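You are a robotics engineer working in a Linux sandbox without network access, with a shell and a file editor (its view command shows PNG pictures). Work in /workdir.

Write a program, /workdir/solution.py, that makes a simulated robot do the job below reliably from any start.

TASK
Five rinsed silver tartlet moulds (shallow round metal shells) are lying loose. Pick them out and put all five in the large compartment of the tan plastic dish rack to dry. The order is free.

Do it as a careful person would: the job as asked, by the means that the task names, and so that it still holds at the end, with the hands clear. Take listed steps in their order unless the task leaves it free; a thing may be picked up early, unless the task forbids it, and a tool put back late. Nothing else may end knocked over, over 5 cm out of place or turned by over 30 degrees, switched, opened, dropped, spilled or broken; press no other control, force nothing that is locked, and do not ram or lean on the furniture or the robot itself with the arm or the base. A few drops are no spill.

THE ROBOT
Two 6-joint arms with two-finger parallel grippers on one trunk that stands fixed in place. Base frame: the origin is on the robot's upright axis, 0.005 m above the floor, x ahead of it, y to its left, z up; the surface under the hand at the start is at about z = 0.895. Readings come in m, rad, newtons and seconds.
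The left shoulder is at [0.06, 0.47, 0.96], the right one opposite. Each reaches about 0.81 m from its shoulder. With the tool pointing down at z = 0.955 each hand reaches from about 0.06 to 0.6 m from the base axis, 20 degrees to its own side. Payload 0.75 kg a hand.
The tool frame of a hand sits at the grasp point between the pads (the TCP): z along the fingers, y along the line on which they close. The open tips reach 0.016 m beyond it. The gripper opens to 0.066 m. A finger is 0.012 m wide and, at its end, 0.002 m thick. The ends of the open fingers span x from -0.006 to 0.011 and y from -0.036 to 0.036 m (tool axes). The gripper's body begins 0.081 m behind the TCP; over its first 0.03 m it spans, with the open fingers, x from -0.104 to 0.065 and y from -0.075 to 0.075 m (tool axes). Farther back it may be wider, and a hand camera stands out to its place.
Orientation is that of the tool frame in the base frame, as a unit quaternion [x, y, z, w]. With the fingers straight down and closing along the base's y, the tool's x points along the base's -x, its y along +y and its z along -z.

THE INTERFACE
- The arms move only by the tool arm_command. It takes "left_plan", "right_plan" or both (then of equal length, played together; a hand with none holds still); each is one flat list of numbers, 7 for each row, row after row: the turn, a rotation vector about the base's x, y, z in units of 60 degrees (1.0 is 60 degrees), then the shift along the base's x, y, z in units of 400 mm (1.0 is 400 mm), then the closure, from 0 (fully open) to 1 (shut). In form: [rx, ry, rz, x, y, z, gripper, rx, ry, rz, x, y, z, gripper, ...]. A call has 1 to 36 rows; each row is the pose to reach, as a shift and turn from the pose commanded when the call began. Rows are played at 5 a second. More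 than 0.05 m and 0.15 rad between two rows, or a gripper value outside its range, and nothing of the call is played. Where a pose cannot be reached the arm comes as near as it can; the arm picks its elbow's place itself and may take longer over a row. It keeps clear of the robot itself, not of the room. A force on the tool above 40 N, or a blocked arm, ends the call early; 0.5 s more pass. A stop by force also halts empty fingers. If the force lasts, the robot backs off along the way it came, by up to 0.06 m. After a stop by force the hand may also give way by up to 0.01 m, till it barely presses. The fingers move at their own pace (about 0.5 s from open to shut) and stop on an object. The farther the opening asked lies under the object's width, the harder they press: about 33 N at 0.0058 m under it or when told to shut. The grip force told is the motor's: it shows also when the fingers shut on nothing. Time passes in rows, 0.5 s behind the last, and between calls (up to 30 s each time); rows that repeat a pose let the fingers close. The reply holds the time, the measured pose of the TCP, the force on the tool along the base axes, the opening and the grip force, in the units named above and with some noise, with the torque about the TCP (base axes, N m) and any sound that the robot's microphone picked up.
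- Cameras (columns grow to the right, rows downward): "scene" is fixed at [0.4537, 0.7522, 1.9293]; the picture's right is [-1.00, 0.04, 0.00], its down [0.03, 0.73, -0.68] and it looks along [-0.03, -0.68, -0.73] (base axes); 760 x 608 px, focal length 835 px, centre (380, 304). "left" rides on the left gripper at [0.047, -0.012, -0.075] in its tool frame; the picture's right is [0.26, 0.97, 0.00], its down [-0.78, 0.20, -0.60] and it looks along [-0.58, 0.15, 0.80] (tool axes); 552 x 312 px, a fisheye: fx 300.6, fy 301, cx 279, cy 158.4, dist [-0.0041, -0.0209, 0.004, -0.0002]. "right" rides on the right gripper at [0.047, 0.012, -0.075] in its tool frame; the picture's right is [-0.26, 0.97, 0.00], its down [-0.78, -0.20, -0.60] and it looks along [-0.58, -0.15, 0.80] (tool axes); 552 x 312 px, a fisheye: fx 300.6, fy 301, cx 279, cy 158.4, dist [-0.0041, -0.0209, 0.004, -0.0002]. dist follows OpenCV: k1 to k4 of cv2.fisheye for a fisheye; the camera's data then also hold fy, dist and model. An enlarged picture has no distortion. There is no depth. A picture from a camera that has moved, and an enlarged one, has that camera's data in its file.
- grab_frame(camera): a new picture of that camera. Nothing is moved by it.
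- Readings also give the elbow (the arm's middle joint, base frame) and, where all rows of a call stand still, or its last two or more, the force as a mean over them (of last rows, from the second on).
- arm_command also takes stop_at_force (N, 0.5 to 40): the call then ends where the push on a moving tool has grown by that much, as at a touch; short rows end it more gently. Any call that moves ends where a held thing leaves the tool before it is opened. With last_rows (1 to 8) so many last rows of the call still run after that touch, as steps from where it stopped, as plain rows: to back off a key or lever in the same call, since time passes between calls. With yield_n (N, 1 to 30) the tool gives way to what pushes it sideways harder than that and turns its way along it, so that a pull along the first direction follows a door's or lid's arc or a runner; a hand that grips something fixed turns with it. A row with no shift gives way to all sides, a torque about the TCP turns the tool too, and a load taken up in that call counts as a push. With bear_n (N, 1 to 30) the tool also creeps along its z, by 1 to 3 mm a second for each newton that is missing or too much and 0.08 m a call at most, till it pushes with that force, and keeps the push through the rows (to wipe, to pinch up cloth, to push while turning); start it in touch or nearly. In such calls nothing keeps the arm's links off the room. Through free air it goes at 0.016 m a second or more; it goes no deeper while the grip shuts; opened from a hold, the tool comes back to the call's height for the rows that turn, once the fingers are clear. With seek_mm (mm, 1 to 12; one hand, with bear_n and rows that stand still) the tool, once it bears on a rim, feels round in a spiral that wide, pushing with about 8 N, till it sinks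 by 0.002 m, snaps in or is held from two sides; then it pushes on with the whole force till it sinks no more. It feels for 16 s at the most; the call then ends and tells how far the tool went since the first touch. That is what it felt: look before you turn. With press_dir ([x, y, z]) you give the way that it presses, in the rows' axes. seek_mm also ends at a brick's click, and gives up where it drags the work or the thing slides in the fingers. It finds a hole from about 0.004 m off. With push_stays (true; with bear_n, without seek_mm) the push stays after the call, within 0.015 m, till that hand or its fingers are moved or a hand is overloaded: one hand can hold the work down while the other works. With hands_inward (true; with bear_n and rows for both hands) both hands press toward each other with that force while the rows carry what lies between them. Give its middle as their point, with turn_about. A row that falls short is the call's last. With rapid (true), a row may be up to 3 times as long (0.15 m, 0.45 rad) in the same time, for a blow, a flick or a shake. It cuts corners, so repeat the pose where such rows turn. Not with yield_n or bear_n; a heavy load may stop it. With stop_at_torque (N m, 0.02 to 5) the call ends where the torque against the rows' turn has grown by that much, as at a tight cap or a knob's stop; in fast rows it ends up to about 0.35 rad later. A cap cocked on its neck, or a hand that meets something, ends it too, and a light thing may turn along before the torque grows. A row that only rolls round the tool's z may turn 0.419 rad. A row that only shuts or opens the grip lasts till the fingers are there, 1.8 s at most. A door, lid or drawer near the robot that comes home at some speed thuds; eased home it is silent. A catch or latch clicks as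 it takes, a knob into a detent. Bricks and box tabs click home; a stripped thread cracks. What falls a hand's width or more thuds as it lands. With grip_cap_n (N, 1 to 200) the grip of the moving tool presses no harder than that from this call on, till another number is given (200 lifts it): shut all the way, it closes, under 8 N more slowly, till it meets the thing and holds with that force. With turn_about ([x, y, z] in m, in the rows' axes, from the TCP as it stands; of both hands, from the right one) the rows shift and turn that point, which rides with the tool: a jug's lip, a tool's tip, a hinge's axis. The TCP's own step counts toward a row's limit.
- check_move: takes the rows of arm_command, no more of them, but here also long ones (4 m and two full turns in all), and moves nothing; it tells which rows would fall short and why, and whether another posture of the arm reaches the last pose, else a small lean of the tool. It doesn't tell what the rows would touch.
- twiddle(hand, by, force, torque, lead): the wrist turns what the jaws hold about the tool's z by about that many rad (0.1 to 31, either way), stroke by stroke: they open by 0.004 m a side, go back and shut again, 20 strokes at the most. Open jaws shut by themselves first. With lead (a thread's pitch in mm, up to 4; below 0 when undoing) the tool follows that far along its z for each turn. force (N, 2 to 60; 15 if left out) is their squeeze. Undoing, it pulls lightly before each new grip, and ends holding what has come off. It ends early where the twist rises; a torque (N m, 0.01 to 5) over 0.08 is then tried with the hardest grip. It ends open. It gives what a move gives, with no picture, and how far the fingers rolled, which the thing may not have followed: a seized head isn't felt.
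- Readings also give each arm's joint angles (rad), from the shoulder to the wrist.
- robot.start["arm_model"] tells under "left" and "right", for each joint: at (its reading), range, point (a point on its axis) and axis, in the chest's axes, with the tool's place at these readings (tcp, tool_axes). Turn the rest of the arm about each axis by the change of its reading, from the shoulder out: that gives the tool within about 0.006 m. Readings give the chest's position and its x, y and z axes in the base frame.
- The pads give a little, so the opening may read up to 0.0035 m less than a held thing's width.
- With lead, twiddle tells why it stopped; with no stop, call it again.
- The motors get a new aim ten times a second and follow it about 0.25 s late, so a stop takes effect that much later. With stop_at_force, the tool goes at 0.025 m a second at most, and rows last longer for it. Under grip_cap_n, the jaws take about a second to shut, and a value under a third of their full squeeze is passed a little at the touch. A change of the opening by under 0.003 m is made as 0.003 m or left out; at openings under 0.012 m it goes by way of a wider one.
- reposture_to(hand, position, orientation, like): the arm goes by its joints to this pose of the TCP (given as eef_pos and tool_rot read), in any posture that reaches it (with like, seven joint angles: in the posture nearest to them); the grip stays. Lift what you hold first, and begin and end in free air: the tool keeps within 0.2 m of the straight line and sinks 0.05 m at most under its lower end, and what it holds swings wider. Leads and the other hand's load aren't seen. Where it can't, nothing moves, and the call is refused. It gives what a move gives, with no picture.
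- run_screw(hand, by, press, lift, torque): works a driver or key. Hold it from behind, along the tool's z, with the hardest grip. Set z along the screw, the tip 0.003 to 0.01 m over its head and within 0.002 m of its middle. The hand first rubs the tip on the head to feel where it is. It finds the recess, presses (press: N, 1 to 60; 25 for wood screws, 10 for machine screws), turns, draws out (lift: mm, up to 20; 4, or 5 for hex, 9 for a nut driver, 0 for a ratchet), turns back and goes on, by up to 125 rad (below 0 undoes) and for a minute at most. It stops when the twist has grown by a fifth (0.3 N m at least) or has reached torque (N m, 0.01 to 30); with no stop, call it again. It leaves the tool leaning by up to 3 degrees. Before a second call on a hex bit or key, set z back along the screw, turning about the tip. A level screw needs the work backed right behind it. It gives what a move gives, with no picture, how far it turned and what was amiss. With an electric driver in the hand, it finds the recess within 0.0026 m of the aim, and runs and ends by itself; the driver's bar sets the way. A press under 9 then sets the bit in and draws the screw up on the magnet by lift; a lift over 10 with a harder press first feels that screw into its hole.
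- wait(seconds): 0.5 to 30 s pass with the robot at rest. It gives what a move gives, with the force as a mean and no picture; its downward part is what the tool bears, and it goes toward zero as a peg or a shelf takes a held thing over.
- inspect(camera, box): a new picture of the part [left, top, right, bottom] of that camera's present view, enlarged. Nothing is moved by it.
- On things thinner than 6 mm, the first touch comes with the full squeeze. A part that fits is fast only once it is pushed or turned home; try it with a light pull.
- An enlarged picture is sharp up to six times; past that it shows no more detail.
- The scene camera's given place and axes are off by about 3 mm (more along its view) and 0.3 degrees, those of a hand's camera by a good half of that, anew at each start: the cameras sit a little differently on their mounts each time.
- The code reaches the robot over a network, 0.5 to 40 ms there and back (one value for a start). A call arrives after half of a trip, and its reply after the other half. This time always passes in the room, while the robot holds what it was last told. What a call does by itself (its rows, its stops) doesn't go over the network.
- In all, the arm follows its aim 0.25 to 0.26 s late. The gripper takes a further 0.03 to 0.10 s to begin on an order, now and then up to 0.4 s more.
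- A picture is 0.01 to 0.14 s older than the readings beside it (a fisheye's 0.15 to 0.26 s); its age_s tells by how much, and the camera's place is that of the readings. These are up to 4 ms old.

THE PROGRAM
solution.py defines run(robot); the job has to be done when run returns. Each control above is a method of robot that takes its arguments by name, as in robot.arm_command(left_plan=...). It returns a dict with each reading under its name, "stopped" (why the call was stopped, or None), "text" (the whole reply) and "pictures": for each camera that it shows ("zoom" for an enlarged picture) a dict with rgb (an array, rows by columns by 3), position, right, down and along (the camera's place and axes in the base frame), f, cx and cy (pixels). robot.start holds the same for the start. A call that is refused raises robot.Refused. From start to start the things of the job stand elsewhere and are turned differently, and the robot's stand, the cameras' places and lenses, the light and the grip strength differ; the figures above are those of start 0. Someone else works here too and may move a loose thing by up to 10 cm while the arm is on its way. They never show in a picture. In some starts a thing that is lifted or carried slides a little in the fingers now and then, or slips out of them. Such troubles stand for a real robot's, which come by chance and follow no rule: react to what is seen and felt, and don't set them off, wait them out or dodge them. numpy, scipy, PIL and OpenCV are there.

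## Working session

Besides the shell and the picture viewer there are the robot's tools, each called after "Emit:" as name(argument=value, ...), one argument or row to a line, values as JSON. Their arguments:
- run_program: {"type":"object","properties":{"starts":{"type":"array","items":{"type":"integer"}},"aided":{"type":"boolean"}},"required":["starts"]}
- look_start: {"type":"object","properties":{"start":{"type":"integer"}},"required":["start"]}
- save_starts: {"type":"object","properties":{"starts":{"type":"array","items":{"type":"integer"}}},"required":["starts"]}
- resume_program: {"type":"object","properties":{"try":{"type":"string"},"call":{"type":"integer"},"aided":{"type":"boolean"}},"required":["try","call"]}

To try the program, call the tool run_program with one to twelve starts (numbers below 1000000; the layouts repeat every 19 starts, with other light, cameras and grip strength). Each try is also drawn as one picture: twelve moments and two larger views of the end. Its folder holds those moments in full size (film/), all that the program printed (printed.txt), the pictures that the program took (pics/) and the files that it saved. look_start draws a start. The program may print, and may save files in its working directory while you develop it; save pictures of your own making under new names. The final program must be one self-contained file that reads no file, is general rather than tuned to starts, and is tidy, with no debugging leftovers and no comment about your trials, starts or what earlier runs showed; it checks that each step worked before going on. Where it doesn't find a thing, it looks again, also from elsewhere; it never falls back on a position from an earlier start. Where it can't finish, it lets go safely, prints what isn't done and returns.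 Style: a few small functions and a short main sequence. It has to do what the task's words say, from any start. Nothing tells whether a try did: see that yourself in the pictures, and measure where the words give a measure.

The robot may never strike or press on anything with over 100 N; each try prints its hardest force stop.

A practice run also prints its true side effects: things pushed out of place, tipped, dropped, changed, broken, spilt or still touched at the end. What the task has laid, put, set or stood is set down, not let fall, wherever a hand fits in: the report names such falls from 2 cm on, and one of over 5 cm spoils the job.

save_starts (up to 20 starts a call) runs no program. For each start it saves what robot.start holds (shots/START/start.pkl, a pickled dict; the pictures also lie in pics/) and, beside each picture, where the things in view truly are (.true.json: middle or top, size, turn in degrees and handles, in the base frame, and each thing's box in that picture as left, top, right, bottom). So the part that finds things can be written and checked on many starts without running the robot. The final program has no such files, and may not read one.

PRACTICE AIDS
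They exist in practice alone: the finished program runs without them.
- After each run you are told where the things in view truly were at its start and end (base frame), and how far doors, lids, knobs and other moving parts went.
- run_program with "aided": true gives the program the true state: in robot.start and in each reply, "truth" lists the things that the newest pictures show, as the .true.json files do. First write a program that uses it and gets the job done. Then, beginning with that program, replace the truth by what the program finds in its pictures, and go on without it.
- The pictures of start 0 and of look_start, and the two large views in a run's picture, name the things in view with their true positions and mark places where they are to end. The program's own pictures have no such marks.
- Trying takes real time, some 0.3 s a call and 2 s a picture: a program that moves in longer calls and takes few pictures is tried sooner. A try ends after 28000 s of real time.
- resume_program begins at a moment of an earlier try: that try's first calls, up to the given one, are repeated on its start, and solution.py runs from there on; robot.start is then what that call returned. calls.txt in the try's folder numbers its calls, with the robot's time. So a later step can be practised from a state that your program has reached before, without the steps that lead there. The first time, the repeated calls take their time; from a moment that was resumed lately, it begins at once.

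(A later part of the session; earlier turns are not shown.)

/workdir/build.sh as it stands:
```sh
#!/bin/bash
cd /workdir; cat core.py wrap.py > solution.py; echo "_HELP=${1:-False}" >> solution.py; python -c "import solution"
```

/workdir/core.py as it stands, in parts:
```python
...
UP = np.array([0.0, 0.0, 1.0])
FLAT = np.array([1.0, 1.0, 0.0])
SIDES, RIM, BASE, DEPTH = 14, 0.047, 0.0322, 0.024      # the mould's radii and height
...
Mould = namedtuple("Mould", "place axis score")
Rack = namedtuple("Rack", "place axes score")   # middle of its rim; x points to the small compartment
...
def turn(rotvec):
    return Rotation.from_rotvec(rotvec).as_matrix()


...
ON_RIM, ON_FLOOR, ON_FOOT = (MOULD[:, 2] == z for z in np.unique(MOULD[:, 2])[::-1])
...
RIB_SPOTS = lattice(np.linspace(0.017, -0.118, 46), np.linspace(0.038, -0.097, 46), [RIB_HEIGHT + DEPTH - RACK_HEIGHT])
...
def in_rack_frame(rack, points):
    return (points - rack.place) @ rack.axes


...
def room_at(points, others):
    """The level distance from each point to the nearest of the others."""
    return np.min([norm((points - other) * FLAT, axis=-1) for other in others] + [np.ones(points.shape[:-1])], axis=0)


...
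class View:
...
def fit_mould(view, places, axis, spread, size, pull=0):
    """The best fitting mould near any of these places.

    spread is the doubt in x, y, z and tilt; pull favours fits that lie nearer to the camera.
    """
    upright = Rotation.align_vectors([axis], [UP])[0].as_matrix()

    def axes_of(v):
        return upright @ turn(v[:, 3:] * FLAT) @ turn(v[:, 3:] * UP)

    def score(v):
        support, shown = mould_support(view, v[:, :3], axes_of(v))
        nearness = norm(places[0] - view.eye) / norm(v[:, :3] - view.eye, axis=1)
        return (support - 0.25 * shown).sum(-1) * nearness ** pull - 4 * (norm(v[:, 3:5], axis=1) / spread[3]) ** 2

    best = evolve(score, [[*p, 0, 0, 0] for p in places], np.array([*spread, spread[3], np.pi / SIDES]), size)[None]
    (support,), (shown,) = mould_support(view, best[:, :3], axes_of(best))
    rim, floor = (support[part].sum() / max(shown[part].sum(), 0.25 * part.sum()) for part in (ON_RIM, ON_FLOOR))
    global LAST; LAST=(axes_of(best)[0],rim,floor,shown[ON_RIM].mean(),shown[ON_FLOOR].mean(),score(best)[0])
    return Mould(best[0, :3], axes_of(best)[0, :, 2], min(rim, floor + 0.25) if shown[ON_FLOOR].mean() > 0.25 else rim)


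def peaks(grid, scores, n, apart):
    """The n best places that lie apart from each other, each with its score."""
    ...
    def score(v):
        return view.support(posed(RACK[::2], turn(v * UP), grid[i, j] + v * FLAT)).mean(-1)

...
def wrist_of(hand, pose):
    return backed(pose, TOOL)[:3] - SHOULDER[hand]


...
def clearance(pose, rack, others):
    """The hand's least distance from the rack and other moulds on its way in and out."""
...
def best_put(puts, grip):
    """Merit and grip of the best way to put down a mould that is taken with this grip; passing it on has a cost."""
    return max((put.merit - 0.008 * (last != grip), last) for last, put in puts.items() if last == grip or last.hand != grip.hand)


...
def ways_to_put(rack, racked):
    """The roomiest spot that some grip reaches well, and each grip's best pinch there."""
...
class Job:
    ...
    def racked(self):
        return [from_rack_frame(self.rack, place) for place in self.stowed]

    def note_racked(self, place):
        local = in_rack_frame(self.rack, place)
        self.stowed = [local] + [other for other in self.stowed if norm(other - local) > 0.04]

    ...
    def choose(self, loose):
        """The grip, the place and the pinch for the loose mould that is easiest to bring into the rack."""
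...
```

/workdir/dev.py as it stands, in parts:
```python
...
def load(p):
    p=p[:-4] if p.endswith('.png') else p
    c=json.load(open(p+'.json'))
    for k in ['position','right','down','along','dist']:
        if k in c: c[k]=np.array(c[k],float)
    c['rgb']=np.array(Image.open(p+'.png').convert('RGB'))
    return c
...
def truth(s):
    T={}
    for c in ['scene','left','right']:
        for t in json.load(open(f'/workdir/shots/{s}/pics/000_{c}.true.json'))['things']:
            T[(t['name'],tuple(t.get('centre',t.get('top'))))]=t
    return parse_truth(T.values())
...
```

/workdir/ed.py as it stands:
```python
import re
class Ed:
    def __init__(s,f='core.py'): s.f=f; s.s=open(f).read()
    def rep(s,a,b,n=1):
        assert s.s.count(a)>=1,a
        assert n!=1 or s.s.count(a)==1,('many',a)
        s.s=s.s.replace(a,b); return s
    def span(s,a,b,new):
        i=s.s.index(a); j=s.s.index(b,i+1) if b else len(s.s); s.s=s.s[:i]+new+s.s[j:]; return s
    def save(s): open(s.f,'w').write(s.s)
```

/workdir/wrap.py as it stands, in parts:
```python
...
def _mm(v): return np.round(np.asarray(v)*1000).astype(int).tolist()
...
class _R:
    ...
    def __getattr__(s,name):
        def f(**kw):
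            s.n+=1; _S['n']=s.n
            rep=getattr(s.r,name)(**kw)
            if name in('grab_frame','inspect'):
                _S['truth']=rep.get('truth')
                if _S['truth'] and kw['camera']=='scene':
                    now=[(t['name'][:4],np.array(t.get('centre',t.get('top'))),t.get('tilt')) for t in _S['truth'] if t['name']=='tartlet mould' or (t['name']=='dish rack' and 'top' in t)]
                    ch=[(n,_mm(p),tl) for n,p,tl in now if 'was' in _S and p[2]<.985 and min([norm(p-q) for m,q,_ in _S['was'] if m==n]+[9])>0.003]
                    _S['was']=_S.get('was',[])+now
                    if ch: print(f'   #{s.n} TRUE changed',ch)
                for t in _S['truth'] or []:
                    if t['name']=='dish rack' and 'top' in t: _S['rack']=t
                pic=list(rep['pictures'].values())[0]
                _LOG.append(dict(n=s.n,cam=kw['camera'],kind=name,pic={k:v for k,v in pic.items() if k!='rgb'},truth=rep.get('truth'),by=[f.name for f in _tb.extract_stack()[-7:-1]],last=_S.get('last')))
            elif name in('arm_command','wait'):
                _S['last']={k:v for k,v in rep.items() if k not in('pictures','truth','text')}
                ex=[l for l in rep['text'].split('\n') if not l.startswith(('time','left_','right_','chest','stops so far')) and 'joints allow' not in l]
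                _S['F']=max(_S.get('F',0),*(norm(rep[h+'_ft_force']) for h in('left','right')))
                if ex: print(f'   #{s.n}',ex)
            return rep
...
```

```bash
cd /workdir && python - <<'E'
from ed import Ed
e=Ed()
e.rep('''        away = points - other
        gaps.append(np.hypot(np.maximum(norm(away[:, :2], axis=1) - RIM, 0), np.maximum(away[:, 2], 0)).min())
''','''        beside, above = norm((points - other) * FLAT, axis=1) - RIM, points[:, 2] - other[2]
        gaps.append(np.where(np.minimum(beside, above) > 0, np.hypot(beside, above), np.maximum(beside, above)).min())
''')
e.rep('''    for spot, _ in peaks(spots, room_at(spots, racked) + 0.25 * room_at(spots, [spots.mean(0)]), 25, 0.008):
''','''    merits = room_at(spots, racked) + 0.25 * room_at(spots, [spots.mean(0)]) - RIB_SPOTS @ [0.01, 0.02, 0]
    for spot, _ in peaks(spots, merits, 25, 0.008):
''')
e.save()
E
time python t19.py
```

```text
  0 [ 563 -131]  | 20  r(-118,-97) l25 g23 s560 | 70 >r(17,38) l31 g29 s526 | 56 >r(17,-97) l31 g17 s546 | 23 >r(-118,38) l31 g9 s468 | 43 >r(-52,-31) l31 g2 s460 room 93
  1 [508 -94]  | 46 >r(-118,-97) l25 g26 s557 | 58 >r(17,38) l31 g29 s511 | 55 >r(17,-97) l31 g23 s545 | 26  l(-118,38) l31 g5 s535 | 72 >r(-52,-31) l31 g6 s462 room 93
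  2 [ 557 -119]  | 46 >r(-118,-97) l25 g23 s550 | 58 >r(17,38) l31 g29 s525 | 56 >r(17,-97) l31 g15 s538 | 57 >r(-118,38) l25 g10 s489 | 36 >r(-52,-31) l31 g4 s462 room 93
  3 [ 541 -140]  | 21  r(-118,-97) l31 g27 s549 | 78 >r(17,38) l31 g29 s502 | 38 >r(17,-97) l31 g24 s531 | 77 >r(-118,38) l31 g21 s553 | 36 >r(-52,-31) l31 g9 s438 room 93
  4 [487 -81]  | 41 >r(-118,-97) l25 g30 s560 | 60 >r(17,38) l31 g29 s503 | 51 >r(17,-97) l31 g30 s551 | 38 >r(-118,38) l31 g18 s530 | 32 >r(-52,-31) l31 g6 s473 room 93
  5 [ 518 -127]  | 43 >r(-118,-97) l25 g22 s541 | 59 >r(17,38) l31 g29 s496 | 21 >r(17,-97) l31 g20 s526 | 66 >r(-118,38) l31 g27 s541 | 34 >r(-52,-31) l31 g4 s446 room 93
  6 [598 -94]  | 39 >r(17,-97) l37 g22 s549 | 61 >r(-118,38) l31 g17 s531 | 21 >r(17,38) l37 g28 s558 | 55 >r(-100,-91) l19 g1 s568 | 33 >r(-49,-19) l31 g4 s539 room 87
  7 [ 553 -563]  | 29  r(-118,-97) l31 g30 s445 | 34  r(17,38) l31 g30 s413 | 20  r(17,-97) l31 g30 s453 | 50  r(-118,38) l31 g26 s520 | 32  r(-52,-31) l31 g5 s360 room 93
  8 [ 516 -120]  | 27  r(-118,-97) l25 g34 s546 | 78 >r(17,38) l31 g29 s499 | 75 >r(17,-97) l31 g29 s539 | 27 >r(-118,38) l31 g18 s536 | 57 >r(-52,-31) l31 g6 s450 room 93
  9 [557 -40]  | 44 >r(17,-97) l31 g19 s546 | 59 >r(-118,38) l31 g27 s540 | 54 >r(17,38) l37 g20 s556 | 22 >r(-112,-91) l19 g2 s575 | 30 >r(-46,-28) l31 g3 s531 room 91
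 10 [ 612 -170]  | 28  r(-118,-97) l25 g12 s552 | 67 >r(17,38) l31 g29 s542 | 59 >r(17,-97) l31 g18 s560 | 33 >r(-118,38) l31 g11 s514 | 36 >r(-52,-31) l31 g4 s468 room 93
 11 [ 494 -365]  | 35  r(-118,-97) l31 g21 s398 | 33  r(17,38) l31 g30 s375 | 34  r(17,-97) l31 g26 s402 | 31  r(-118,38) l31 g27 s454 | 31  r(-52,-31) l31 g8 s310 room 93
 12 [ 563 -124]  | 22  r(-118,-97) l25 g14 s547 | 78 >r(17,38) l31 g29 s527 | 77 >r(17,-97) l31 g22 s553 | 31 >r(-118,38) l31 g9 s465 | 30 >r(-52,-31) l31 g7 s462 room 93
 13 [ 562 -171]  | 30  r(-118,-97) l31 g29 s552 | 68 >r(17,38) l31 g29 s504 | 58 >r(17,-97) l31 g25 s535 | 30 >r(-118,38) l31 g20 s554 | 48 >r(-52,-31) l31 g8 s441 room 93
 14 [ 510 -101]  | 42 >r(-118,-97) l25 g30 s561 | 60 >r(17,38) l31 g29 s504 | 53 >r(17,-97) l31 g30 s552 | 29 >r(-118,38) l31 g17 s531 | 42 >r(-52,-31) l31 g6 s474 room 93
 15 [ 620 -171]  | 25  r(-118,-97) l31 g6 s563 | 69 >r(17,38) l37 g20 s536 | 57 >r(17,-97) l31 g11 s545 | 26 >r(-118,38) l25 g10 s516 | 63 >r(-52,-31) l31 g4 s490 room 93
 16 [ 538 -203]  | 29  r(-118,-97) l31 g30 s508 | 68 >r(17,38) l31 g29 s464 | 58 >r(17,-97) l31 g26 s493 | 75 >r(-118,38) l31 g22 s528 | 51 >r(-52,-31) l31 g7 s395 room 93
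 17 [ 541 -199]  | 25  r(-118,-97) l31 g30 s532 | 76 >r(17,38) l31 g29 s473 | 23 >r(17,-97) l31 g29 s516 | 78 >r(-118,38) l31 g29 s534 | 27 >r(-52,-31) l31 g4 s426 room 93
 18 [544 -92]  | 46 >r(-118,-97) l25 g25 s559 | 57 >r(17,38) l31 g29 s533 | 56 >r(17,-97) l31 g16 s548 | 67  l(-118,38) l31 g4 s550 | 51 >r(-52,-31) l31 g2 s458 room 93
 20 [508 -94]  | 46 >r(-118,-97) l25 g26 s556 | 58 >r(17,38) l31 g29 s510 | 55 >r(17,-97) l31 g23 s544 | 26  l(-118,38) l31 g5 s534 | 72 >r(-52,-31) l31 g6 s461 room 93
 22 [ 541 -140]  | 22  r(-118,-97) l31 g27 s551 | 78 >r(17,38) l31 g29 s504 | 38 >r(17,-97) l31 g24 s534 | 77 >r(-118,38) l31 g21 s555 | 21 >r(-52,-31) l31 g9 s441 room 93
 23 [ 482 -231]  | 23  r(-118,-97) l31 g30 s477 | 22  r(17,38) l31 g29 s416 | 58 >r(17,-97) l31 g23 s444 | 62 >r(-118,38) l31 g29 s475 | 39 >r(-52,-31) l31 g4 s357 room 93
 25 [ 514 -437]  | 20  r(-118,-97) l31 g21 s399 | 26  r(17,38) l31 g30 s375 | 24  r(17,-97) l31 g26 s404 | 31  r(-118,38) l31 g26 s455 | 17  r(-52,-31) l31 g7 s308 room 93
 26 [ 489 -707]  | 37  r(-118,-97) l31 g30 s423 | 45  r(17,38) l31 g28 s386 | 30  r(17,-97) l31 g25 s441 | 67  r(-118,38) l31 g29 s532 | 35  r(-52,-31) l31 g5 s378 room 93
 28 [ 574 -239]  | 28  r(-118,-97) l31 g30 s524 | 26  r(17,38) l31 g29 s482 | 61 >r(17,-97) l31 g24 s509 | 41 >r(-118,38) l31 g24 s546 | 63 >r(-52,-31) l31 g8 s412 room 93
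 32 [ 562 -171]  | 20  r(-118,-97) l31 g29 s550 | 68 >r(17,38) l31 g29 s501 | 58 >r(17,-97) l31 g25 s532 | 30 >r(-118,38) l31 g20 s552 | 48 >r(-52,-31) l31 g8 s438 room 93
 33 [ 510 -101]  | 42 >r(-118,-97) l25 g30 s561 | 60 >r(17,38) l31 g29 s504 | 53 >r(17,-97) l31 g30 s552 | 29 >r(-118,38) l31 g17 s531 | 42 >r(-52,-31) l31 g6 s474 room 93
 37 [544 -92]  | 46 >r(-118,-97) l25 g25 s560 | 57 >r(17,38) l31 g29 s533 | 56 >r(17,-97) l31 g16 s548 | 67  l(-118,38) l31 g4 s550 | 51 >r(-52,-31) l31 g2 s459 room 93
 39 [508 -94]  | 46 >r(-118,-97) l25 g26 s554 | 58 >r(17,38) l31 g29 s508 | 55 >r(17,-97) l31 g23 s542 | 26 >r(-118,38) l31 g23 s551 | 72 >r(-52,-31) l31 g6 s459 room 93
 41 [ 541 -140]  | 22  r(-118,-97) l31 g27 s550 | 78 >r(17,38) l31 g29 s502 | 38 >r(17,-97) l31 g24 s532 | 77 >r(-118,38) l31 g21 s554 | 21 >r(-52,-31) l31 g9 s439 room 93
 42 [ 482 -231]  | 23  r(-118,-97) l31 g30 s478 | 22  r(17,38) l31 g29 s417 | 58 >r(17,-97) l31 g23 s445 | 62 >r(-118,38) l31 g29 s476 | 39 >r(-52,-31) l31 g4 s358 room 93
 44 [598 -94]  | 39 >r(17,-97) l37 g22 s549 | 61 >r(-118,38) l31 g17 s531 | 21 >r(17,38) l37 g28 s558 | 55 >r(-106,-97) l19 g2 s577 | 33 >r(-46,-28) l31 g8 s533 room 91
 45 [ 498 -608]  | 36  r(-118,-97) l31 g30 s404 | 22  r(17,38) l31 g30 s374 | 25  r(17,-97) l31 g26 s414 | 54  r(-118,38) l31 g28 s493 | 21  r(-52,-31) l31 g2 s339 room 93
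 47 [ 566 -140]  | 20  r(-118,-97) l25 g17 s547 | 68 >r(17,38) l31 g29 s525 | 59 >r(17,-97) l31 g24 s554 | 31 >r(-118,38) l31 g8 s462 | 45 >r(-52,-31) l31 g8 s462 room 93
 51 [ 562 -171]  | 20  r(-118,-97) l31 g29 s549 | 68 >r(17,38) l31 g29 s501 | 58 >r(17,-97) l31 g25 s532 | 30 >r(-118,38) l31 g20 s552 | 48 >r(-52,-31) l31 g8 s438 room 93
 58 [506   6]  | 41  l(-118,-97) l31 g17 s564 | 59  l(17,38) l31 g30 s541 | 51 >r(17,-97) l31 g9 s551 | 28  l(-118,38) l31 g5 s476 | 58  l(-52,-31) l37 g5 s549 room 93
 66 [557 -40]  | 44 >r(17,-97) l31 g19 s547 | 59 >r(-118,38) l31 g27 s541 | 54 >r(17,38) l37 g20 s556 | 22 >r(-106,-97) l19 g1 s560 | 30 >r(-46,-28) l31 g3 s515 room 91
 77 [506   6]  | 41  l(-118,-97) l31 g17 s564 | 59  l(17,38) l31 g30 s541 | 51 >r(17,-97) l31 g9 s551 | 28  l(-118,38) l31 g5 s476 | 58  l(-52,-31) l37 g5 s549 room 93
 85 [557 -40]  | 44 >r(-118,-97) l19 g1 s566 | 59 >r(17,38) l37 g18 s554 | 54 >r(17,-97) l31 g9 s545 | 21  l(-118,38) l31 g5 s519 | 29 >r(-52,-31) l31 g6 s523 room 93
real	1m4.888s
user	2m7.124s
sys	0m0.100s
```

```bash
cd /workdir && cat > t20.py <<'E'
from dev import *; import core; from core import *
from multiprocessing import Pool
import sys
class Fake:
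    def __init__(s,n): s.start=pickle.load(open(f'shots/{n}/start.pkl','rb'))
def sim(a):
    s,k=a; rng=np.random.default_rng(k+100*s); d=rng.uniform(-1,1,3)*[.012,.012,.01]
    M,rack=truth(s); job=Job(Fake(s)); job.rack=Rack(rack[:3]+d,turn((rack[3]+rng.uniform(-.03,.03))*UP),1); loose=[Mould(m+d,UP,1) for m in M]
    out=f'{s:3d} {(job.rack.place*1000).round().astype(int)} '
    try:
      while loose:
        g0,place,pose=job.choose(loose); loose=[m for m in loose if m.place is not place]
        spot,puts=ways_to_put(job.rack,job.racked()); me,g=best_put(puts,g0); p=puts[g].pose
        l=(in_rack_frame(job.rack,spot)*1000).round().astype(int)
        out+=f" |{'>' if g!=g0 else ' '}{g.hand[0]}({l[0]},{l[1]}) l{abs(np.degrees(p[4])):.0f} g{clearance(p,job.rack,job.racked())*1000:.0f} s{norm(wrist_of(g.hand,p))*1000:.0f}"
        room=room_at(spot,job.racked()); job.note_racked(spot+rng.normal(0,.004,3)*FLAT)
    except Setback as e: out+=str(e)
    return out+f' room {room*1000:.0f}'
if __name__=='__main__':
    for r in Pool(2).map(sim,[(int(s),k) for s in sys.argv[2:] for k in range(int(sys.argv[1]))]): print(r)
E
time python t20.py 10 6 9 58 15
```

```text
  6 [ 591 -106  992]  |>r(17,-97) l37 g20 s520 |>r(-118,38) l31 g30 s538 |>r(17,38) l37 g25 s548 |>r(-109,-97) l19 g2 s566 |>r(-52,-31) l31 g10 s517 room 94
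  6 [ 606 -106  989]  |>r(17,-97) l37 g20 s530 |>r(-118,38) l31 g30 s548 |>r(17,38) l37 g22 s559 |>r(-100,-97) l19 g2 s566 |>r(-34,-28) l31 g3 s542 room 91
  6 [592 -85 992]  |>r(17,-97) l37 g22 s551 |>r(-118,38) l31 g19 s536 |>r(17,38) l43 g30 s542 |>r(-100,-97) l19 g1 s567 |>r(-49,-16) l31 g8 s541 room 92
  6 [591 -97 980]  |>r(17,-97) l31 g25 s550 |>r(-118,38) l31 g30 s543 |>r(17,38) l37 g27 s549 |>r(-109,-97) l19 g1 s566 |>r(-43,-28) l31 g6 s526 room 93
  6 [ 591 -106  976]  |>r(-118,-97) l19 g2 s570 |>r(17,38) l37 g18 s544 |>r(-118,38) l31 g11 s517 |>r(17,-97) l31 g10 s545 |>r(-55,-34) l31 g6 s529 room 91
  6 [588 -86 988]  |>r(17,-97) l37 g22 s545 |>r(-118,38) l31 g20 s531 |>r(17,38) l37 g32 s556 |>r(-109,-97) l19 g0 s573 |>r(-52,-22) l31 g9 s531 room 92
  6 [604 -89 977]  |>r(17,-97) l37 g22 s554 |>r(-118,38) l31 g18 s536 |>r(17,38) l43 g28 s545 |>r(-100,-91) l19 g1 s573 |>r(-52,-16) l31 g6 s529 room 84
  6 [601 -91 996]  |>r(17,-97) l37 g22 s554 |>r(-118,38) l31 g21 s542 |>r(17,38) l43 g24 s547 |>r(-100,-70) l19 g1 s482 |>r(-55,-7) l31 g2 s557 room 78
  6 [598 -87 981]  |>r(17,-97) l37 g22 s550 |>r(-118,38) l31 g19 s535 |>r(17,38) l43 g30 s542 |>r(-100,-97) l19 g1 s567 |>r(-52,-16) l31 g10 s541 room 88
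  6 [ 603 -103  988]  |>r(17,-97) l37 g18 s527 |>r(-118,38) l31 g30 s550 |>r(17,38) l37 g24 s558 |>r(-97,-97) l19 g2 s567 |>r(-40,-34) l31 g4 s536 room 87
  9 [545 -50 986]  |>r(-118,-97) l19 g3 s571 |>r(17,38) l37 g18 s543 |>r(17,-97) l31 g9 s533 | l(-118,38) l31 g5 s524 |>r(-49,-34) l31 g10 s513 room 96
  9 [562 -29 975]  |>r(17,-97) l37 g21 s543 |>r(-118,38) l31 g25 s548 |>r(17,38) l43 g26 s550 |>r(-103,-91) l19 g2 s574 |>r(-37,-28) l31 g3 s549 room 87
  9 [550 -30 984]  |>r(17,-97) l37 g21 s534 |>r(-118,38) l31 g29 s545 |>r(17,38) l37 g25 s559 |>r(-106,-97) l19 g0 s563 |>r(-55,-19) l31 g7 s516 room 93
  9 [548 -35 980]  | l(-118,-97) l47 g12 s586 |>r(17,38) l37 g18 s553 | l(-118,38) l31 g5 s515 |>r(17,-97) l31 g11 s544 |>r(-52,-37) l31 g9 s518 room 93
  9 [552 -36 978]  |>r(17,-97) l37 g21 s529 |>r(-118,38) l31 g30 s541 |>r(17,38) l37 g23 s554 |>r(-109,-97) l19 g2 s572 |>r(-52,-28) l31 g8 s525 room 92
  9 [568 -34 973]  |>r(17,-97) l37 g21 s540 |>r(-118,38) l31 g30 s552 |>r(17,38) l43 g26 s548 |>r(-100,-97) l19 g2 s573 |>r(-61,-19) l25 g8 s527 room 88
  9 [567 -50 977]  |>r(-118,-97) l19 g2 s569 |>r(17,38) l37 g18 s556 | l(-118,38) l31 g5 s535 |>r(17,-97) l31 g10 s551 |>r(-55,-31) l31 g4 s523 room 92
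  9 [561 -50 979]  |>r(-118,-97) l19 g1 s564 |>r(17,38) l37 g18 s552 |>r(17,-97) l31 g6 s544 | l(-118,38) l31 g4 s531 |>r(-43,-34) l31 g3 s527 room 90
  9 [558 -36 987]  |>r(17,-97) l37 g21 s540 |>r(-118,38) l31 g24 s544 |>r(17,38) l43 g24 s545 |>r(-106,-97) l19 g2 s566 |>r(-43,-25) l31 g5 s524 room 92
  9 [561 -44 976]  |>r(-118,-97) l19 g0 s567 |>r(17,38) l37 g18 s555 |>r(17,-97) l31 g8 s547 | l(-118,38) l31 g5 s527 |>r(-52,-34) l31 g2 s523 room 91
 58 [498   1 982]  | l(-118,-97) l31 g17 s560 | l(17,38) l31 g30 s536 | l(17,-97) l47 g23 s561 | l(-118,38) l31 g5 s471 |>r(-55,-28) l31 g8 s535 room 94
 58 [516   5 981]  | l(-118,-97) l37 g23 s566 | l(17,38) l31 g21 s534 |>r(17,-97) l31 g9 s553 | l(-118,38) l31 g5 s477 | l(-40,-28) l37 g1 s537 room 94
 58 [517  -1 983]  | l(-118,-97) l31 g9 s557 | l(17,38) l31 g20 s539 |>r(17,-97) l31 g11 s551 | l(-118,38) l31 g5 s483 | l(-58,-34) l37 g6 s556 room 94
 58 [496   1 982]  | l(-118,-97) l31 g19 s561 | l(17,38) l31 g30 s534 |>r(17,-97) l31 g11 s539 | l(-118,38) l31 g4 s471 | l(-49,-28) l31 g5 s541 room 97
 58 [499   5 981]  | l(-118,-97) l31 g20 s561 | l(17,38) l31 g30 s533 | l(-118,38) l31 g4 s454 |>r(17,-97) l31 g6 s545 | l(-52,-28) l37 g6 s541 room 94
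 58 [497  10 993]  | l(-118,-97) l37 g23 s556 | l(17,38) l31 g30 s534 |>r(17,-97) l31 g11 s546 | l(-118,38) l31 g5 s468 | l(-52,-34) l37 g1 s542 room 93
 58 [511   6 998]  | l(-118,-97) l37 g13 s555 | l(17,38) l31 g30 s547 |>r(17,-97) l31 g5 s539 | l(-118,38) l31 g4 s484 | l(-49,-25) l31 g4 s551 room 93
 58 [513  -2 994]  | l(-118,-97) l37 g11 s558 | l(17,38) l31 g18 s540 |>r(17,-97) l31 g8 s552 | l(-118,38) l31 g5 s487 | l(-58,-25) l37 g9 s553 room 91
 58 [507   8 991]  | l(-118,-97) l37 g23 s563 | l(17,38) l31 g20 s528 | l(-118,38) l31 g5 s474 |>r(17,-97) l37 g5 s518 | l(-49,-25) l37 g8 s544 room 96
 58 [508   0 994]  | l(-118,-97) l31 g9 s554 | l(17,38) l31 g20 s536 | l(-118,38) l31 g5 s481 |>r(17,-97) l31 g8 s549 |>r(-49,-34) l31 g11 s545 room 97
 15 [ 609 -181  986]  | r(-118,-97) l25 g24 s565 |>r(17,38) l31 g29 s539 |>r(17,-97) l31 g16 s553 |>r(-118,38) l25 g12 s502 |>r(-49,-37) l31 g6 s478 room 90
 15 [ 612 -159  984]  | r(-118,-97) l31 g7 s561 |>r(17,38) l31 g29 s551 |>r(17,-97) l31 g10 s527 |>r(-118,38) l25 g10 s514 |>r(-49,-31) l25 g4 s497 room 95
 15 [ 623 -170  994]  | r(-118,-97) l19 g1 s544 |>r(17,38) l37 g18 s539 |>r(17,-97) l31 g11 s532 |>r(-118,38) l31 g6 s513 |>r(-52,-34) l31 g2 s495 room 95
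 15 [ 630 -167  981]  | r(-118,-97) l31 g8 s572 |>r(17,38) l37 g22 s544 |>r(17,-97) l31 g11 s538 |>r(-118,38) l25 g16 s522 |>r(-58,-37) l31 g4 s478 room 92
 15 [ 622 -171  986]  | r(-118,-97) l31 g9 s566 |>r(17,38) l37 g22 s537 |>r(-118,38) l25 g15 s515 |>r(17,-97) l31 g9 s549 |>r(-46,-25) l31 g9 s486 room 93
 15 [ 631 -170  992]  | r(-118,-97) l31 g9 s575 |>r(17,38) l37 g22 s547 |>r(-118,38) l31 g9 s514 |>r(17,-97) l31 g6 s529 |>r(-46,-28) l31 g4 s495 room 94
 15 [ 610 -161  989]  | r(-118,-97) l25 g19 s574 |>r(17,38) l31 g29 s551 |>r(17,-97) l31 g11 s540 |>r(-118,38) l25 g10 s516 |>r(-49,-28) l31 g8 s491 room 95
 15 [ 628 -174  990]  | r(-118,-97) l31 g9 s571 |>r(17,38) l37 g20 s542 |>r(17,-97) l31 g11 s537 |>r(-118,38) l31 g5 s509 |>r(-46,-28) l25 g4 s509 room 92
 15 [ 613 -168  978]  | r(-118,-97) l25 g22 s570 |>r(17,38) l31 g29 s546 |>r(-118,38) l31 g8 s520 |>r(17,-97) l31 g6 s537 |>r(-46,-25) l31 g4 s478 room 90
 15 [ 613 -167  991]  | r(-118,-97) l25 g19 s574 |>r(17,38) l31 g29 s551 |>r(17,-97) l31 g11 s540 |>r(-118,38) l25 g12 s516 |>r(-49,-31) l31 g5 s490 room 96
real	1m17.804s
user	2m27.725s
sys	0m0.064s
```

```bash
cd /workdir && python - <<'E'
from ed import Ed
e=Ed()
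e.rep('''    global LAST; LAST=(axes_of(best)[0],rim,floor,shown[ON_RIM].mean(),shown[ON_FLOOR].mean(),score(best)[0])
''','')
e.save()
e=Ed('wrap.py')
e.rep('''            rep=getattr(s.r,name)(**kw)
''','''            slip=False
            if name=='arm_command' and isinstance(_HELP,str) and 'D' in _HELP:
                (key,plan),=kw.items(); rows=np.reshape(plan,(-1,7))
                rng=_S.setdefault('rng',np.random.default_rng(int(abs(s.start['pictures']['scene']['position'][0])*1e4)))
                if rows[-1,6]==1 and len(rows)>5 and _S.get('drops',0)<3 and rng.random()<.16:
                    slip=True; _S['drops']=_S.get('drops',0)+1
                    kw={key:plan[:7*rng.integers(3,len(rows)+1)]}
            rep=getattr(s.r,name)(**kw)
            if slip:
                s.n+=1; rep=s.r.arm_command(**{key:[0,0,0,0,0,0,.6]*5+[0,0,0,0,0,0,1]*2}); rep['stopped']='emulated slip'
                print(f'#{s.n} SLIP at',_mm(rep[key[:-5]+'_eef_pos']))
''')
e.save()
open('build.sh','w').write('''#!/bin/bash
cd /workdir
sed 's/^    return Mould(best\\[0, :3\\]/    global LAST; LAST=(axes_of(best)[0],rim,floor,shown[ON_RIM].mean(),shown[ON_FLOOR].mean(),score(best)[0])\\n&/' core.py > solution.py
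cat wrap.py >> solution.py; echo "_HELP=${1:-False}" >> solution.py; python -c "import solution"
''')
E
./build.sh '"D"'; grep -n "LAST" solution.py | head; tail -1 solution.py
```

```text
251:    global LAST; LAST=(axes_of(best)[0],rim,floor,shown[ON_RIM].mean(),shown[ON_FLOOR].mean(),score(best)[0])
818:_wrap(globals(),'reading_error',lambda e,v,m:print(f"   #{_S['n']} reading_error",_mm(e),np.round(LAST[1:5],2)))
_HELP="D"
```

Emit:
run_program(
  starts=[130,131,132,133,139,142],
  aided=true,
)

```text
start 130: the program ran to its end; ended at 883 s after 467 calls; force stops 0; side effects: mould1 was dropped, not set down; tartlet mould was let fall 5 cm into its place; picture: runs/021_start130/film.png
truly, at the start (base frame, m): tartlet mould middle [0.323, 0.139, 0.921], turned -89.0 degrees; dish rack top [0.442, -0.114, 0.913], turned -79.0 degrees; tartlet mould middle [0.359, 0.223, 0.921], turned -86.0 degrees; tartlet mould middle [0.416, 0.132, 0.921], turned -85.0 degrees; tartlet mould middle [0.464, 0.228, 0.921], turned -86.0 degrees; tartlet mould middle [0.61, 0.16, 0.921], turned -20.0 degrees; microwave door middle [0.535, -0.453, 1.05], turned to 0.0 degrees (shut 0.0, open 100.0); chopping board middle [0.661, -0.495, 1.188], turned -84.0 degrees; cheese board middle [0.661, -0.495, 1.203], turned -89.0 degrees; scouring pad middle [0.577, 0.008, 0.971], turned -79.0 degrees; microwave turntable middle [0.686, -0.451, 0.955], turned to 0.0 degrees (shut 0.0, open 90.0)
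truly, at the end (base frame, m): tartlet mould middle [0.486, -0.065, 0.961], turned -112.0 degrees; dish rack top [0.439, -0.115, 0.913], turned -79.0 degrees; tartlet mould middle [0.386, -0.202, 0.961], turned 70.0 degrees; tartlet mould middle [0.505, -0.204, 0.971], turned 171.0 degrees; tartlet mould middle [0.506, -0.205, 0.961], turned 126.0 degrees; tartlet mould middle [0.354, -0.107, 0.961], turned 41.0 degrees; dish rack middle [0.478, -0.108, 0.948], turned -79.0 degrees
truly, parts that move: microwave door turns from 0 (shut) to 100 (open) degrees: 0 at the start, 0 to 0 on the way, 0 at the end; microwave turntable turns from 0 (shut) to 90 (open) degrees: 0 at the start, 0 to 0 on the way, 0 at the end; dishwasher power button slides from 0 (shut) to 3 (open) mm: -0 at the start, -0 to -0 on the way, -0 at the end; tap spout turns from -20 (shut) to 75 (open) degrees: 0 at the start, 0 to 0 on the way, 0 at the end; tap lever turns from 0 (shut) to 28 (open) degrees: -0 at the start, -0 to -0 on the way, -0 at the end

start 131: the program ran to its end; ended at 589 s after 311 calls; force stops 0; side effects: tartlet mould was let fall 2 cm into its place; picture: runs/021_start131/film.png
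truly, at the start (base frame, m): tartlet mould middle [0.387, 0.036, 0.908], turned -98.0 degrees; dish rack top [0.501, -0.196, 0.901], turned -95.0 degrees; tartlet mould middle [0.437, 0.113, 0.908], turned -95.0 degrees; tartlet mould middle [0.479, 0.015, 0.908], turned -94.0 degrees; tartlet mould middle [0.581, 0.126, 0.908], turned -173.0 degrees; tartlet mould middle [0.583, 0.008, 0.908], turned -95.0 degrees; dish rack middle [0.54, -0.199, 0.936], turned -95.0 degrees; scouring pad middle [0.663, -0.114, 0.958], turned -95.0 degrees
truly, at the end (base frame, m): tartlet mould middle [0.41, -0.302, 0.948], turned 144.0 degrees; dish rack top [0.498, -0.208, 0.901], turned -95.0 degrees; tartlet mould middle [0.458, -0.089, 0.934], turned -156.0 degrees; tartlet mould middle [0.563, -0.206, 0.948], turned -162.0 degrees; tartlet mould middle [0.42, -0.187, 0.948], turned -159.0 degrees; tartlet mould middle [0.522, -0.314, 0.948], turned 108.0 degrees; quick wash button middle [0.291, -0.238, 0.716], slid to -0.0 (shut 0.0, open 0.003); dishwasher start button middle [0.286, -0.298, 0.716], slid to -0.0 (shut 0.0, open 0.003); dish rack middle [0.538, -0.211, 0.936], turned -95.0 degrees
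truly, parts that move: dishwasher power button slides from 0 (shut) to 3 (open) mm: -0 at the start, -0 to -0 on the way, -0 at the end; microwave door turns from 0 (shut) to 100 (open) degrees: 0 at the start, 0 to 0 on the way, 0 at the end; tap spout turns from -20 (shut) to 75 (open) degrees: 0 at the start, 0 to 0 on the way, 0 at the end; tap lever turns from 0 (shut) to 28 (open) degrees: -0 at the start, -0 to -0 on the way, -0 at the end; microwave turntable turns from 0 (shut) to 90 (open) degrees: 0 at the start, 0 to 0 on the way, 0 at the end; quick wash button slides from 0 (shut) to 3 (open) mm: -0 at the start, -0 to -0 on the way, -0 at the end; dishwasher start button slides from 0 (shut) to 3 (open) mm: -0 at the start, -0 to -0 on the way, -0 at the end

start 132: the program ran to its end; ended at 525 s after 285 calls; force stops 0; side effects: mould1 was dropped, not set down; tartlet mould was let fall 4 cm into its place; tartlet mould was let fall 8 cm into its place; picture: runs/021_start132/film.png
truly, at the start (base frame, m): tartlet mould middle [0.341, 0.154, 0.92], turned -89.0 degrees; dish rack top [0.505, -0.102, 0.912], turned -76.0 degrees; tartlet mould middle [0.377, 0.239, 0.92], turned -86.0 degrees; tartlet mould middle [0.434, 0.148, 0.92], turned -85.0 degrees; tartlet mould middle [0.482, 0.244, 0.92], turned -86.0 degrees; tartlet mould middle [0.538, 0.158, 0.92], turned -86.0 degrees; microwave door middle [0.555, -0.437, 1.049], turned to 0.0 degrees (shut 0.0, open 100.0); microwave power dial middle [0.544, -0.663, 1.103], turned to 180.0 degrees (shut 0.0, open 180.0); microwave timer dial middle [0.544, -0.663, 1.004], turned to 0.0 degrees (shut 0.0, open 300.0); chopping board middle [0.68, -0.479,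 1.188], turned -84.0 degrees; cheese board middle [0.68, -0.479, 1.202], turned -89.0 degrees; scouring pad middle [0.632, 0.027, 0.97], turned -76.0 degrees
truly, at the end (base frame, m): tartlet mould middle [0.387, 0.029, 0.998], turned -94.0 degrees; dish rack top [0.504, -0.102, 0.912], turned -76.0 degrees; tartlet mould middle [0.405, -0.025, 0.943], turned -99.0 degrees; tartlet mould middle [0.442, -0.154, 0.96], turned -54.0 degrees; tartlet mould middle [0.582, -0.186, 0.96], turned 157.0 degrees; tartlet mould middle [0.553, -0.054, 0.96], turned 173.0 degrees
truly, parts that move: microwave door turns from 0 (shut) to 100 (open) degrees: 0 at the start, 0 to 0 on the way, 0 at the end; microwave power dial turns from 0 (shut) to 180 (open) degrees: 180 at the start, 180 to 180 on the way, 180 at the end; microwave timer dial turns from 0 (shut) to 300 (open) degrees: 0 at the start, 0 to 0 on the way, 0 at the end; dishwasher power button slides from 0 (shut) to 3 (open) mm: -0 at the start, -0 to -0 on the way, -0 at the end; dishwasher start button slides from 0 (shut) to 3 (open) mm: -0 at the start, -0 to -0 on the way, -0 at the end; quick wash button slides from 0 (shut) to 3 (open) mm: -0 at the start, -0 to -0 on the way, -0 at the end; tap spout turns from -20 (shut) to 75 (open) degrees: 0 at the start, 0 to 0 on the way, 0 at the end; tap lever turns from 0 (shut) to 28 (open) degrees: -0 at the start, -0 to -0 on the way, -0 at the end

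start 133: the program ran to its end; ended at 474 s after 260 calls; force stops 0; side effects: tartlet mould was let fall 3 cm into its place; picture: runs/021_start133/film.png
truly, at the start (base frame, m): tartlet mould middle [0.388, 0.088, 0.917], turned -92.0 degrees; dish rack top [0.523, -0.132, 0.909], turned -89.0 degrees; tartlet mould middle [0.43, 0.17, 0.917], turned -89.0 degrees; tartlet mould middle [0.482, 0.075, 0.917], turned -89.0 degrees; tartlet mould middle [0.535, 0.168, 0.917], turned -89.0 degrees; tartlet mould middle [0.673, 0.139, 0.917], turned 89.0 degrees; microwave door middle [0.566, -0.515, 1.045], turned to 0.0 degrees (shut 0.0, open 100.0); microwave power dial middle [0.541, -0.74, 1.1], turned to 180.0 degrees (shut 0.0, open 180.0); microwave timer dial middle [0.541, -0.74, 1.001], turned to 0.0 degrees (shut 0.0, open 300.0); chopping board middle [0.688, -0.565, 1.184], turned -87.0 degrees; cheese board middle [0.688, -0.565, 1.198], turned -92.0 degrees
truly, at the end (base frame, m): tartlet mould middle [0.452, -0.226, 0.956], turned 152.0 degrees; dish rack top [0.524, -0.132, 0.909], turned -89.0 degrees; tartlet mould middle [0.582, -0.096, 0.956], turned -170.0 degrees; tartlet mould middle [0.444, -0.089, 0.956], turned -104.0 degrees; tartlet mould middle [0.588, -0.23, 0.956], turned 128.0 degrees; tartlet mould middle [0.509, -0.155, 0.956], turned -23.0 degrees; dishwasher start button middle [0.32, -0.254, 0.724], slid to -0.0 (shut 0.0, open 0.003)
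truly, parts that move: microwave door turns from 0 (shut) to 100 (open) degrees: 0 at the start, 0 to 0 on the way, 0 at the end; microwave power dial turns from 0 (shut) to 180 (open) degrees: 180 at the start, 180 to 180 on the way, 180 at the end; microwave timer dial turns from 0 (shut) to 300 (open) degrees: 0 at the start, 0 to 0 on the way, 0 at the end; quick wash button slides from 0 (shut) to 3 (open) mm: -0 at the start, -0 to -0 on the way, -0 at the end; eco button slides from 0 (shut) to 3 (open) mm: -0 at the start, -0 to -0 on the way, -0 at the end; dishwasher power button slides from 0 (shut) to 3 (open) mm: -0 at the start, -0 to -0 on the way, -0 at the end; tap spout turns from -20 (shut) to 75 (open) degrees: 0 at the start, 0 to 0 on the way, 0 at the end; tap lever turns from 0 (shut) to 28 (open) degrees: -0 at the start, -0 to -0 on the way, -0 at the end

start 139: the program ran to its end; ended at 461 s after 230 calls; force stops 0; side effects: mould3 was dropped, not set down; tartlet mould was let fall 3 cm into its place; tartlet mould was let fall 8 cm into its place; picture: runs/021_start139/film.png
truly, at the start (base frame, m): tartlet mould middle [0.364, -0.2, 0.913], turned -98.0 degrees; dish rack top [0.474, -0.433, 0.905], turned -96.0 degrees; tartlet mould middle [0.414, -0.123, 0.913], turned -96.0 degrees; tartlet mould middle [0.455, -0.222, 0.913], turned -95.0 degrees; tartlet mould middle [0.518, -0.136, 0.913], turned -96.0 degrees; tartlet mould middle [0.652, -0.198, 0.913], turned -70.0 degrees; washing-up liquid cap middle [0.633, 0.483, 1.08], turned -106.0 degrees; dish rack middle [0.514, -0.437, 0.94], turned -96.0 degrees; washing-up liquid bottle middle [0.633, 0.483, 0.984], turned -106.0 degrees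; scouring pad middle [0.638, -0.353, 0.963], turned -96.0 degrees; coffee filter middle [0.667, 0.664, 1.144], turned -100.0 degrees; coffee maker switch middle [0.584, 0.626, 0.914], turned to -10.0 degrees (shut -10.0, open 10.0); coffee jug middle [0.647, 0.668, 0.998], turned 170.0 degrees; steel beaker middle [0.63, -0.468, 0.958], turned -96.0 degrees
truly, at the end (base frame, m): tartlet mould middle [0.389, -0.523, 0.953], turned 144.0 degrees; dish rack top [0.474, -0.433, 0.905], turned -96.0 degrees; tartlet mould middle [0.535, -0.4, 0.953], turned -108.0 degrees; tartlet mould middle [0.525, -0.537, 0.953], turned -119.0 degrees; tartlet mould middle [0.419, -0.331, 0.932], turned 110.0 degrees; tartlet mould middle [0.397, -0.389, 0.961], turned 13.0 degrees; dishwasher power button middle [0.284, -0.274, 0.72], slid to -0.0 (shut 0.0, open 0.003); eco button middle [0.272, -0.403, 0.72], slid to -0.0 (shut 0.0, open 0.003)
truly, parts that move: coffee maker switch turns from -10 (shut) to 10 (open) degrees: -10 at the start, -10 to -10 on the way, -10 at the end; dishwasher power button slides from 0 (shut) to 3 (open) mm: -0 at the start, -0 to -0 on the way, -0 at the end; microwave door turns from 0 (shut) to 100 (open) degrees: 0 at the start, 0 to 0 on the way, 0 at the end; tap spout turns from -20 (shut) to 75 (open) degrees: 0 at the start, 0 to 0 on the way, 0 at the end; tap lever turns from 0 (shut) to 28 (open) degrees: -0 at the start, -0 to -0 on the way, -0 at the end; microwave turntable turns from 0 (shut) to 90 (open) degrees: 0 at the start, 0 to 0 on the way, 0 at the end; eco button slides from 0 (shut) to 3 (open) mm: -0 at the start, -0 to -0 on the way, -0 at the end

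start 142: the program ran to its end; ended at 506 s after 268 calls; force stops 0; side effects: none; picture: runs/021_start142/film.png
truly, at the start (base frame, m): tartlet mould middle [0.384, -0.033, 0.916], turned -88.0 degrees; dish rack top [0.534, -0.242, 0.908], turned -85.0 degrees; tartlet mould middle [0.419, 0.052, 0.916], turned -85.0 degrees; tartlet mould middle [0.477, -0.038, 0.916], turned -85.0 degrees; tartlet mould middle [0.524, 0.058, 0.916], turned -85.0 degrees; tartlet mould middle [0.665, 0.029, 0.916], turned 148.0 degrees; dish rack middle [0.574, -0.239, 0.943], turned -85.0 degrees; dishwasher power button middle [0.318, -0.12, 0.723], slid to -0.0 (shut 0.0, open 0.003)
truly, at the end (base frame, m): tartlet mould middle [0.463, -0.342, 0.955], turned 154.0 degrees; dish rack top [0.534, -0.242, 0.908], turned -85.0 degrees; tartlet mould middle [0.586, -0.203, 0.955], turned -89.0 degrees; tartlet mould middle [0.598, -0.333, 0.955], turned 157.0 degrees; tartlet mould middle [0.456, -0.202, 0.955], turned -41.0 degrees; tartlet mould middle [0.521, -0.271, 0.955], turned 62.0 degrees; eco button middle [0.329, -0.249, 0.723], slid to -0.0 (shut 0.0, open 0.003); hot wash button middle [0.332, -0.284, 0.723], slid to -0.0 (shut 0.0, open 0.003); quick wash button middle [0.334, -0.319, 0.723], slid to -0.0 (shut 0.0, open 0.003)
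truly, parts that move: dishwasher power button slides from 0 (shut) to 3 (open) mm: -0 at the start, -0 to -0 on the way, -0 at the end; eco button slides from 0 (shut) to 3 (open) mm: -0 at the start, -0 to -0 on the way, -0 at the end; microwave door turns from 0 (shut) to 100 (open) degrees: 0 at the start, 0 to 0 on the way, 0 at the end; tap spout turns from -20 (shut) to 75 (open) degrees: 0 at the start, 0 to 0 on the way, 0 at the end; tap lever turns from 0 (shut) to 28 (open) degrees: -0 at the start, -0 to -0 on the way, -0 at the end; microwave turntable turns from 0 (shut) to 90 (open) degrees: 0 at the start, 0 to 0 on the way, 0 at the end; hot wash button slides from 0 (shut) to 3 (open) mm: -0 at the start, -0 to -0 on the way, -0 at the end; quick wash button slides from 0 (shut) to 3 (open) mm: -0 at the start, -0 to -0 on the way, -0 at the end
```

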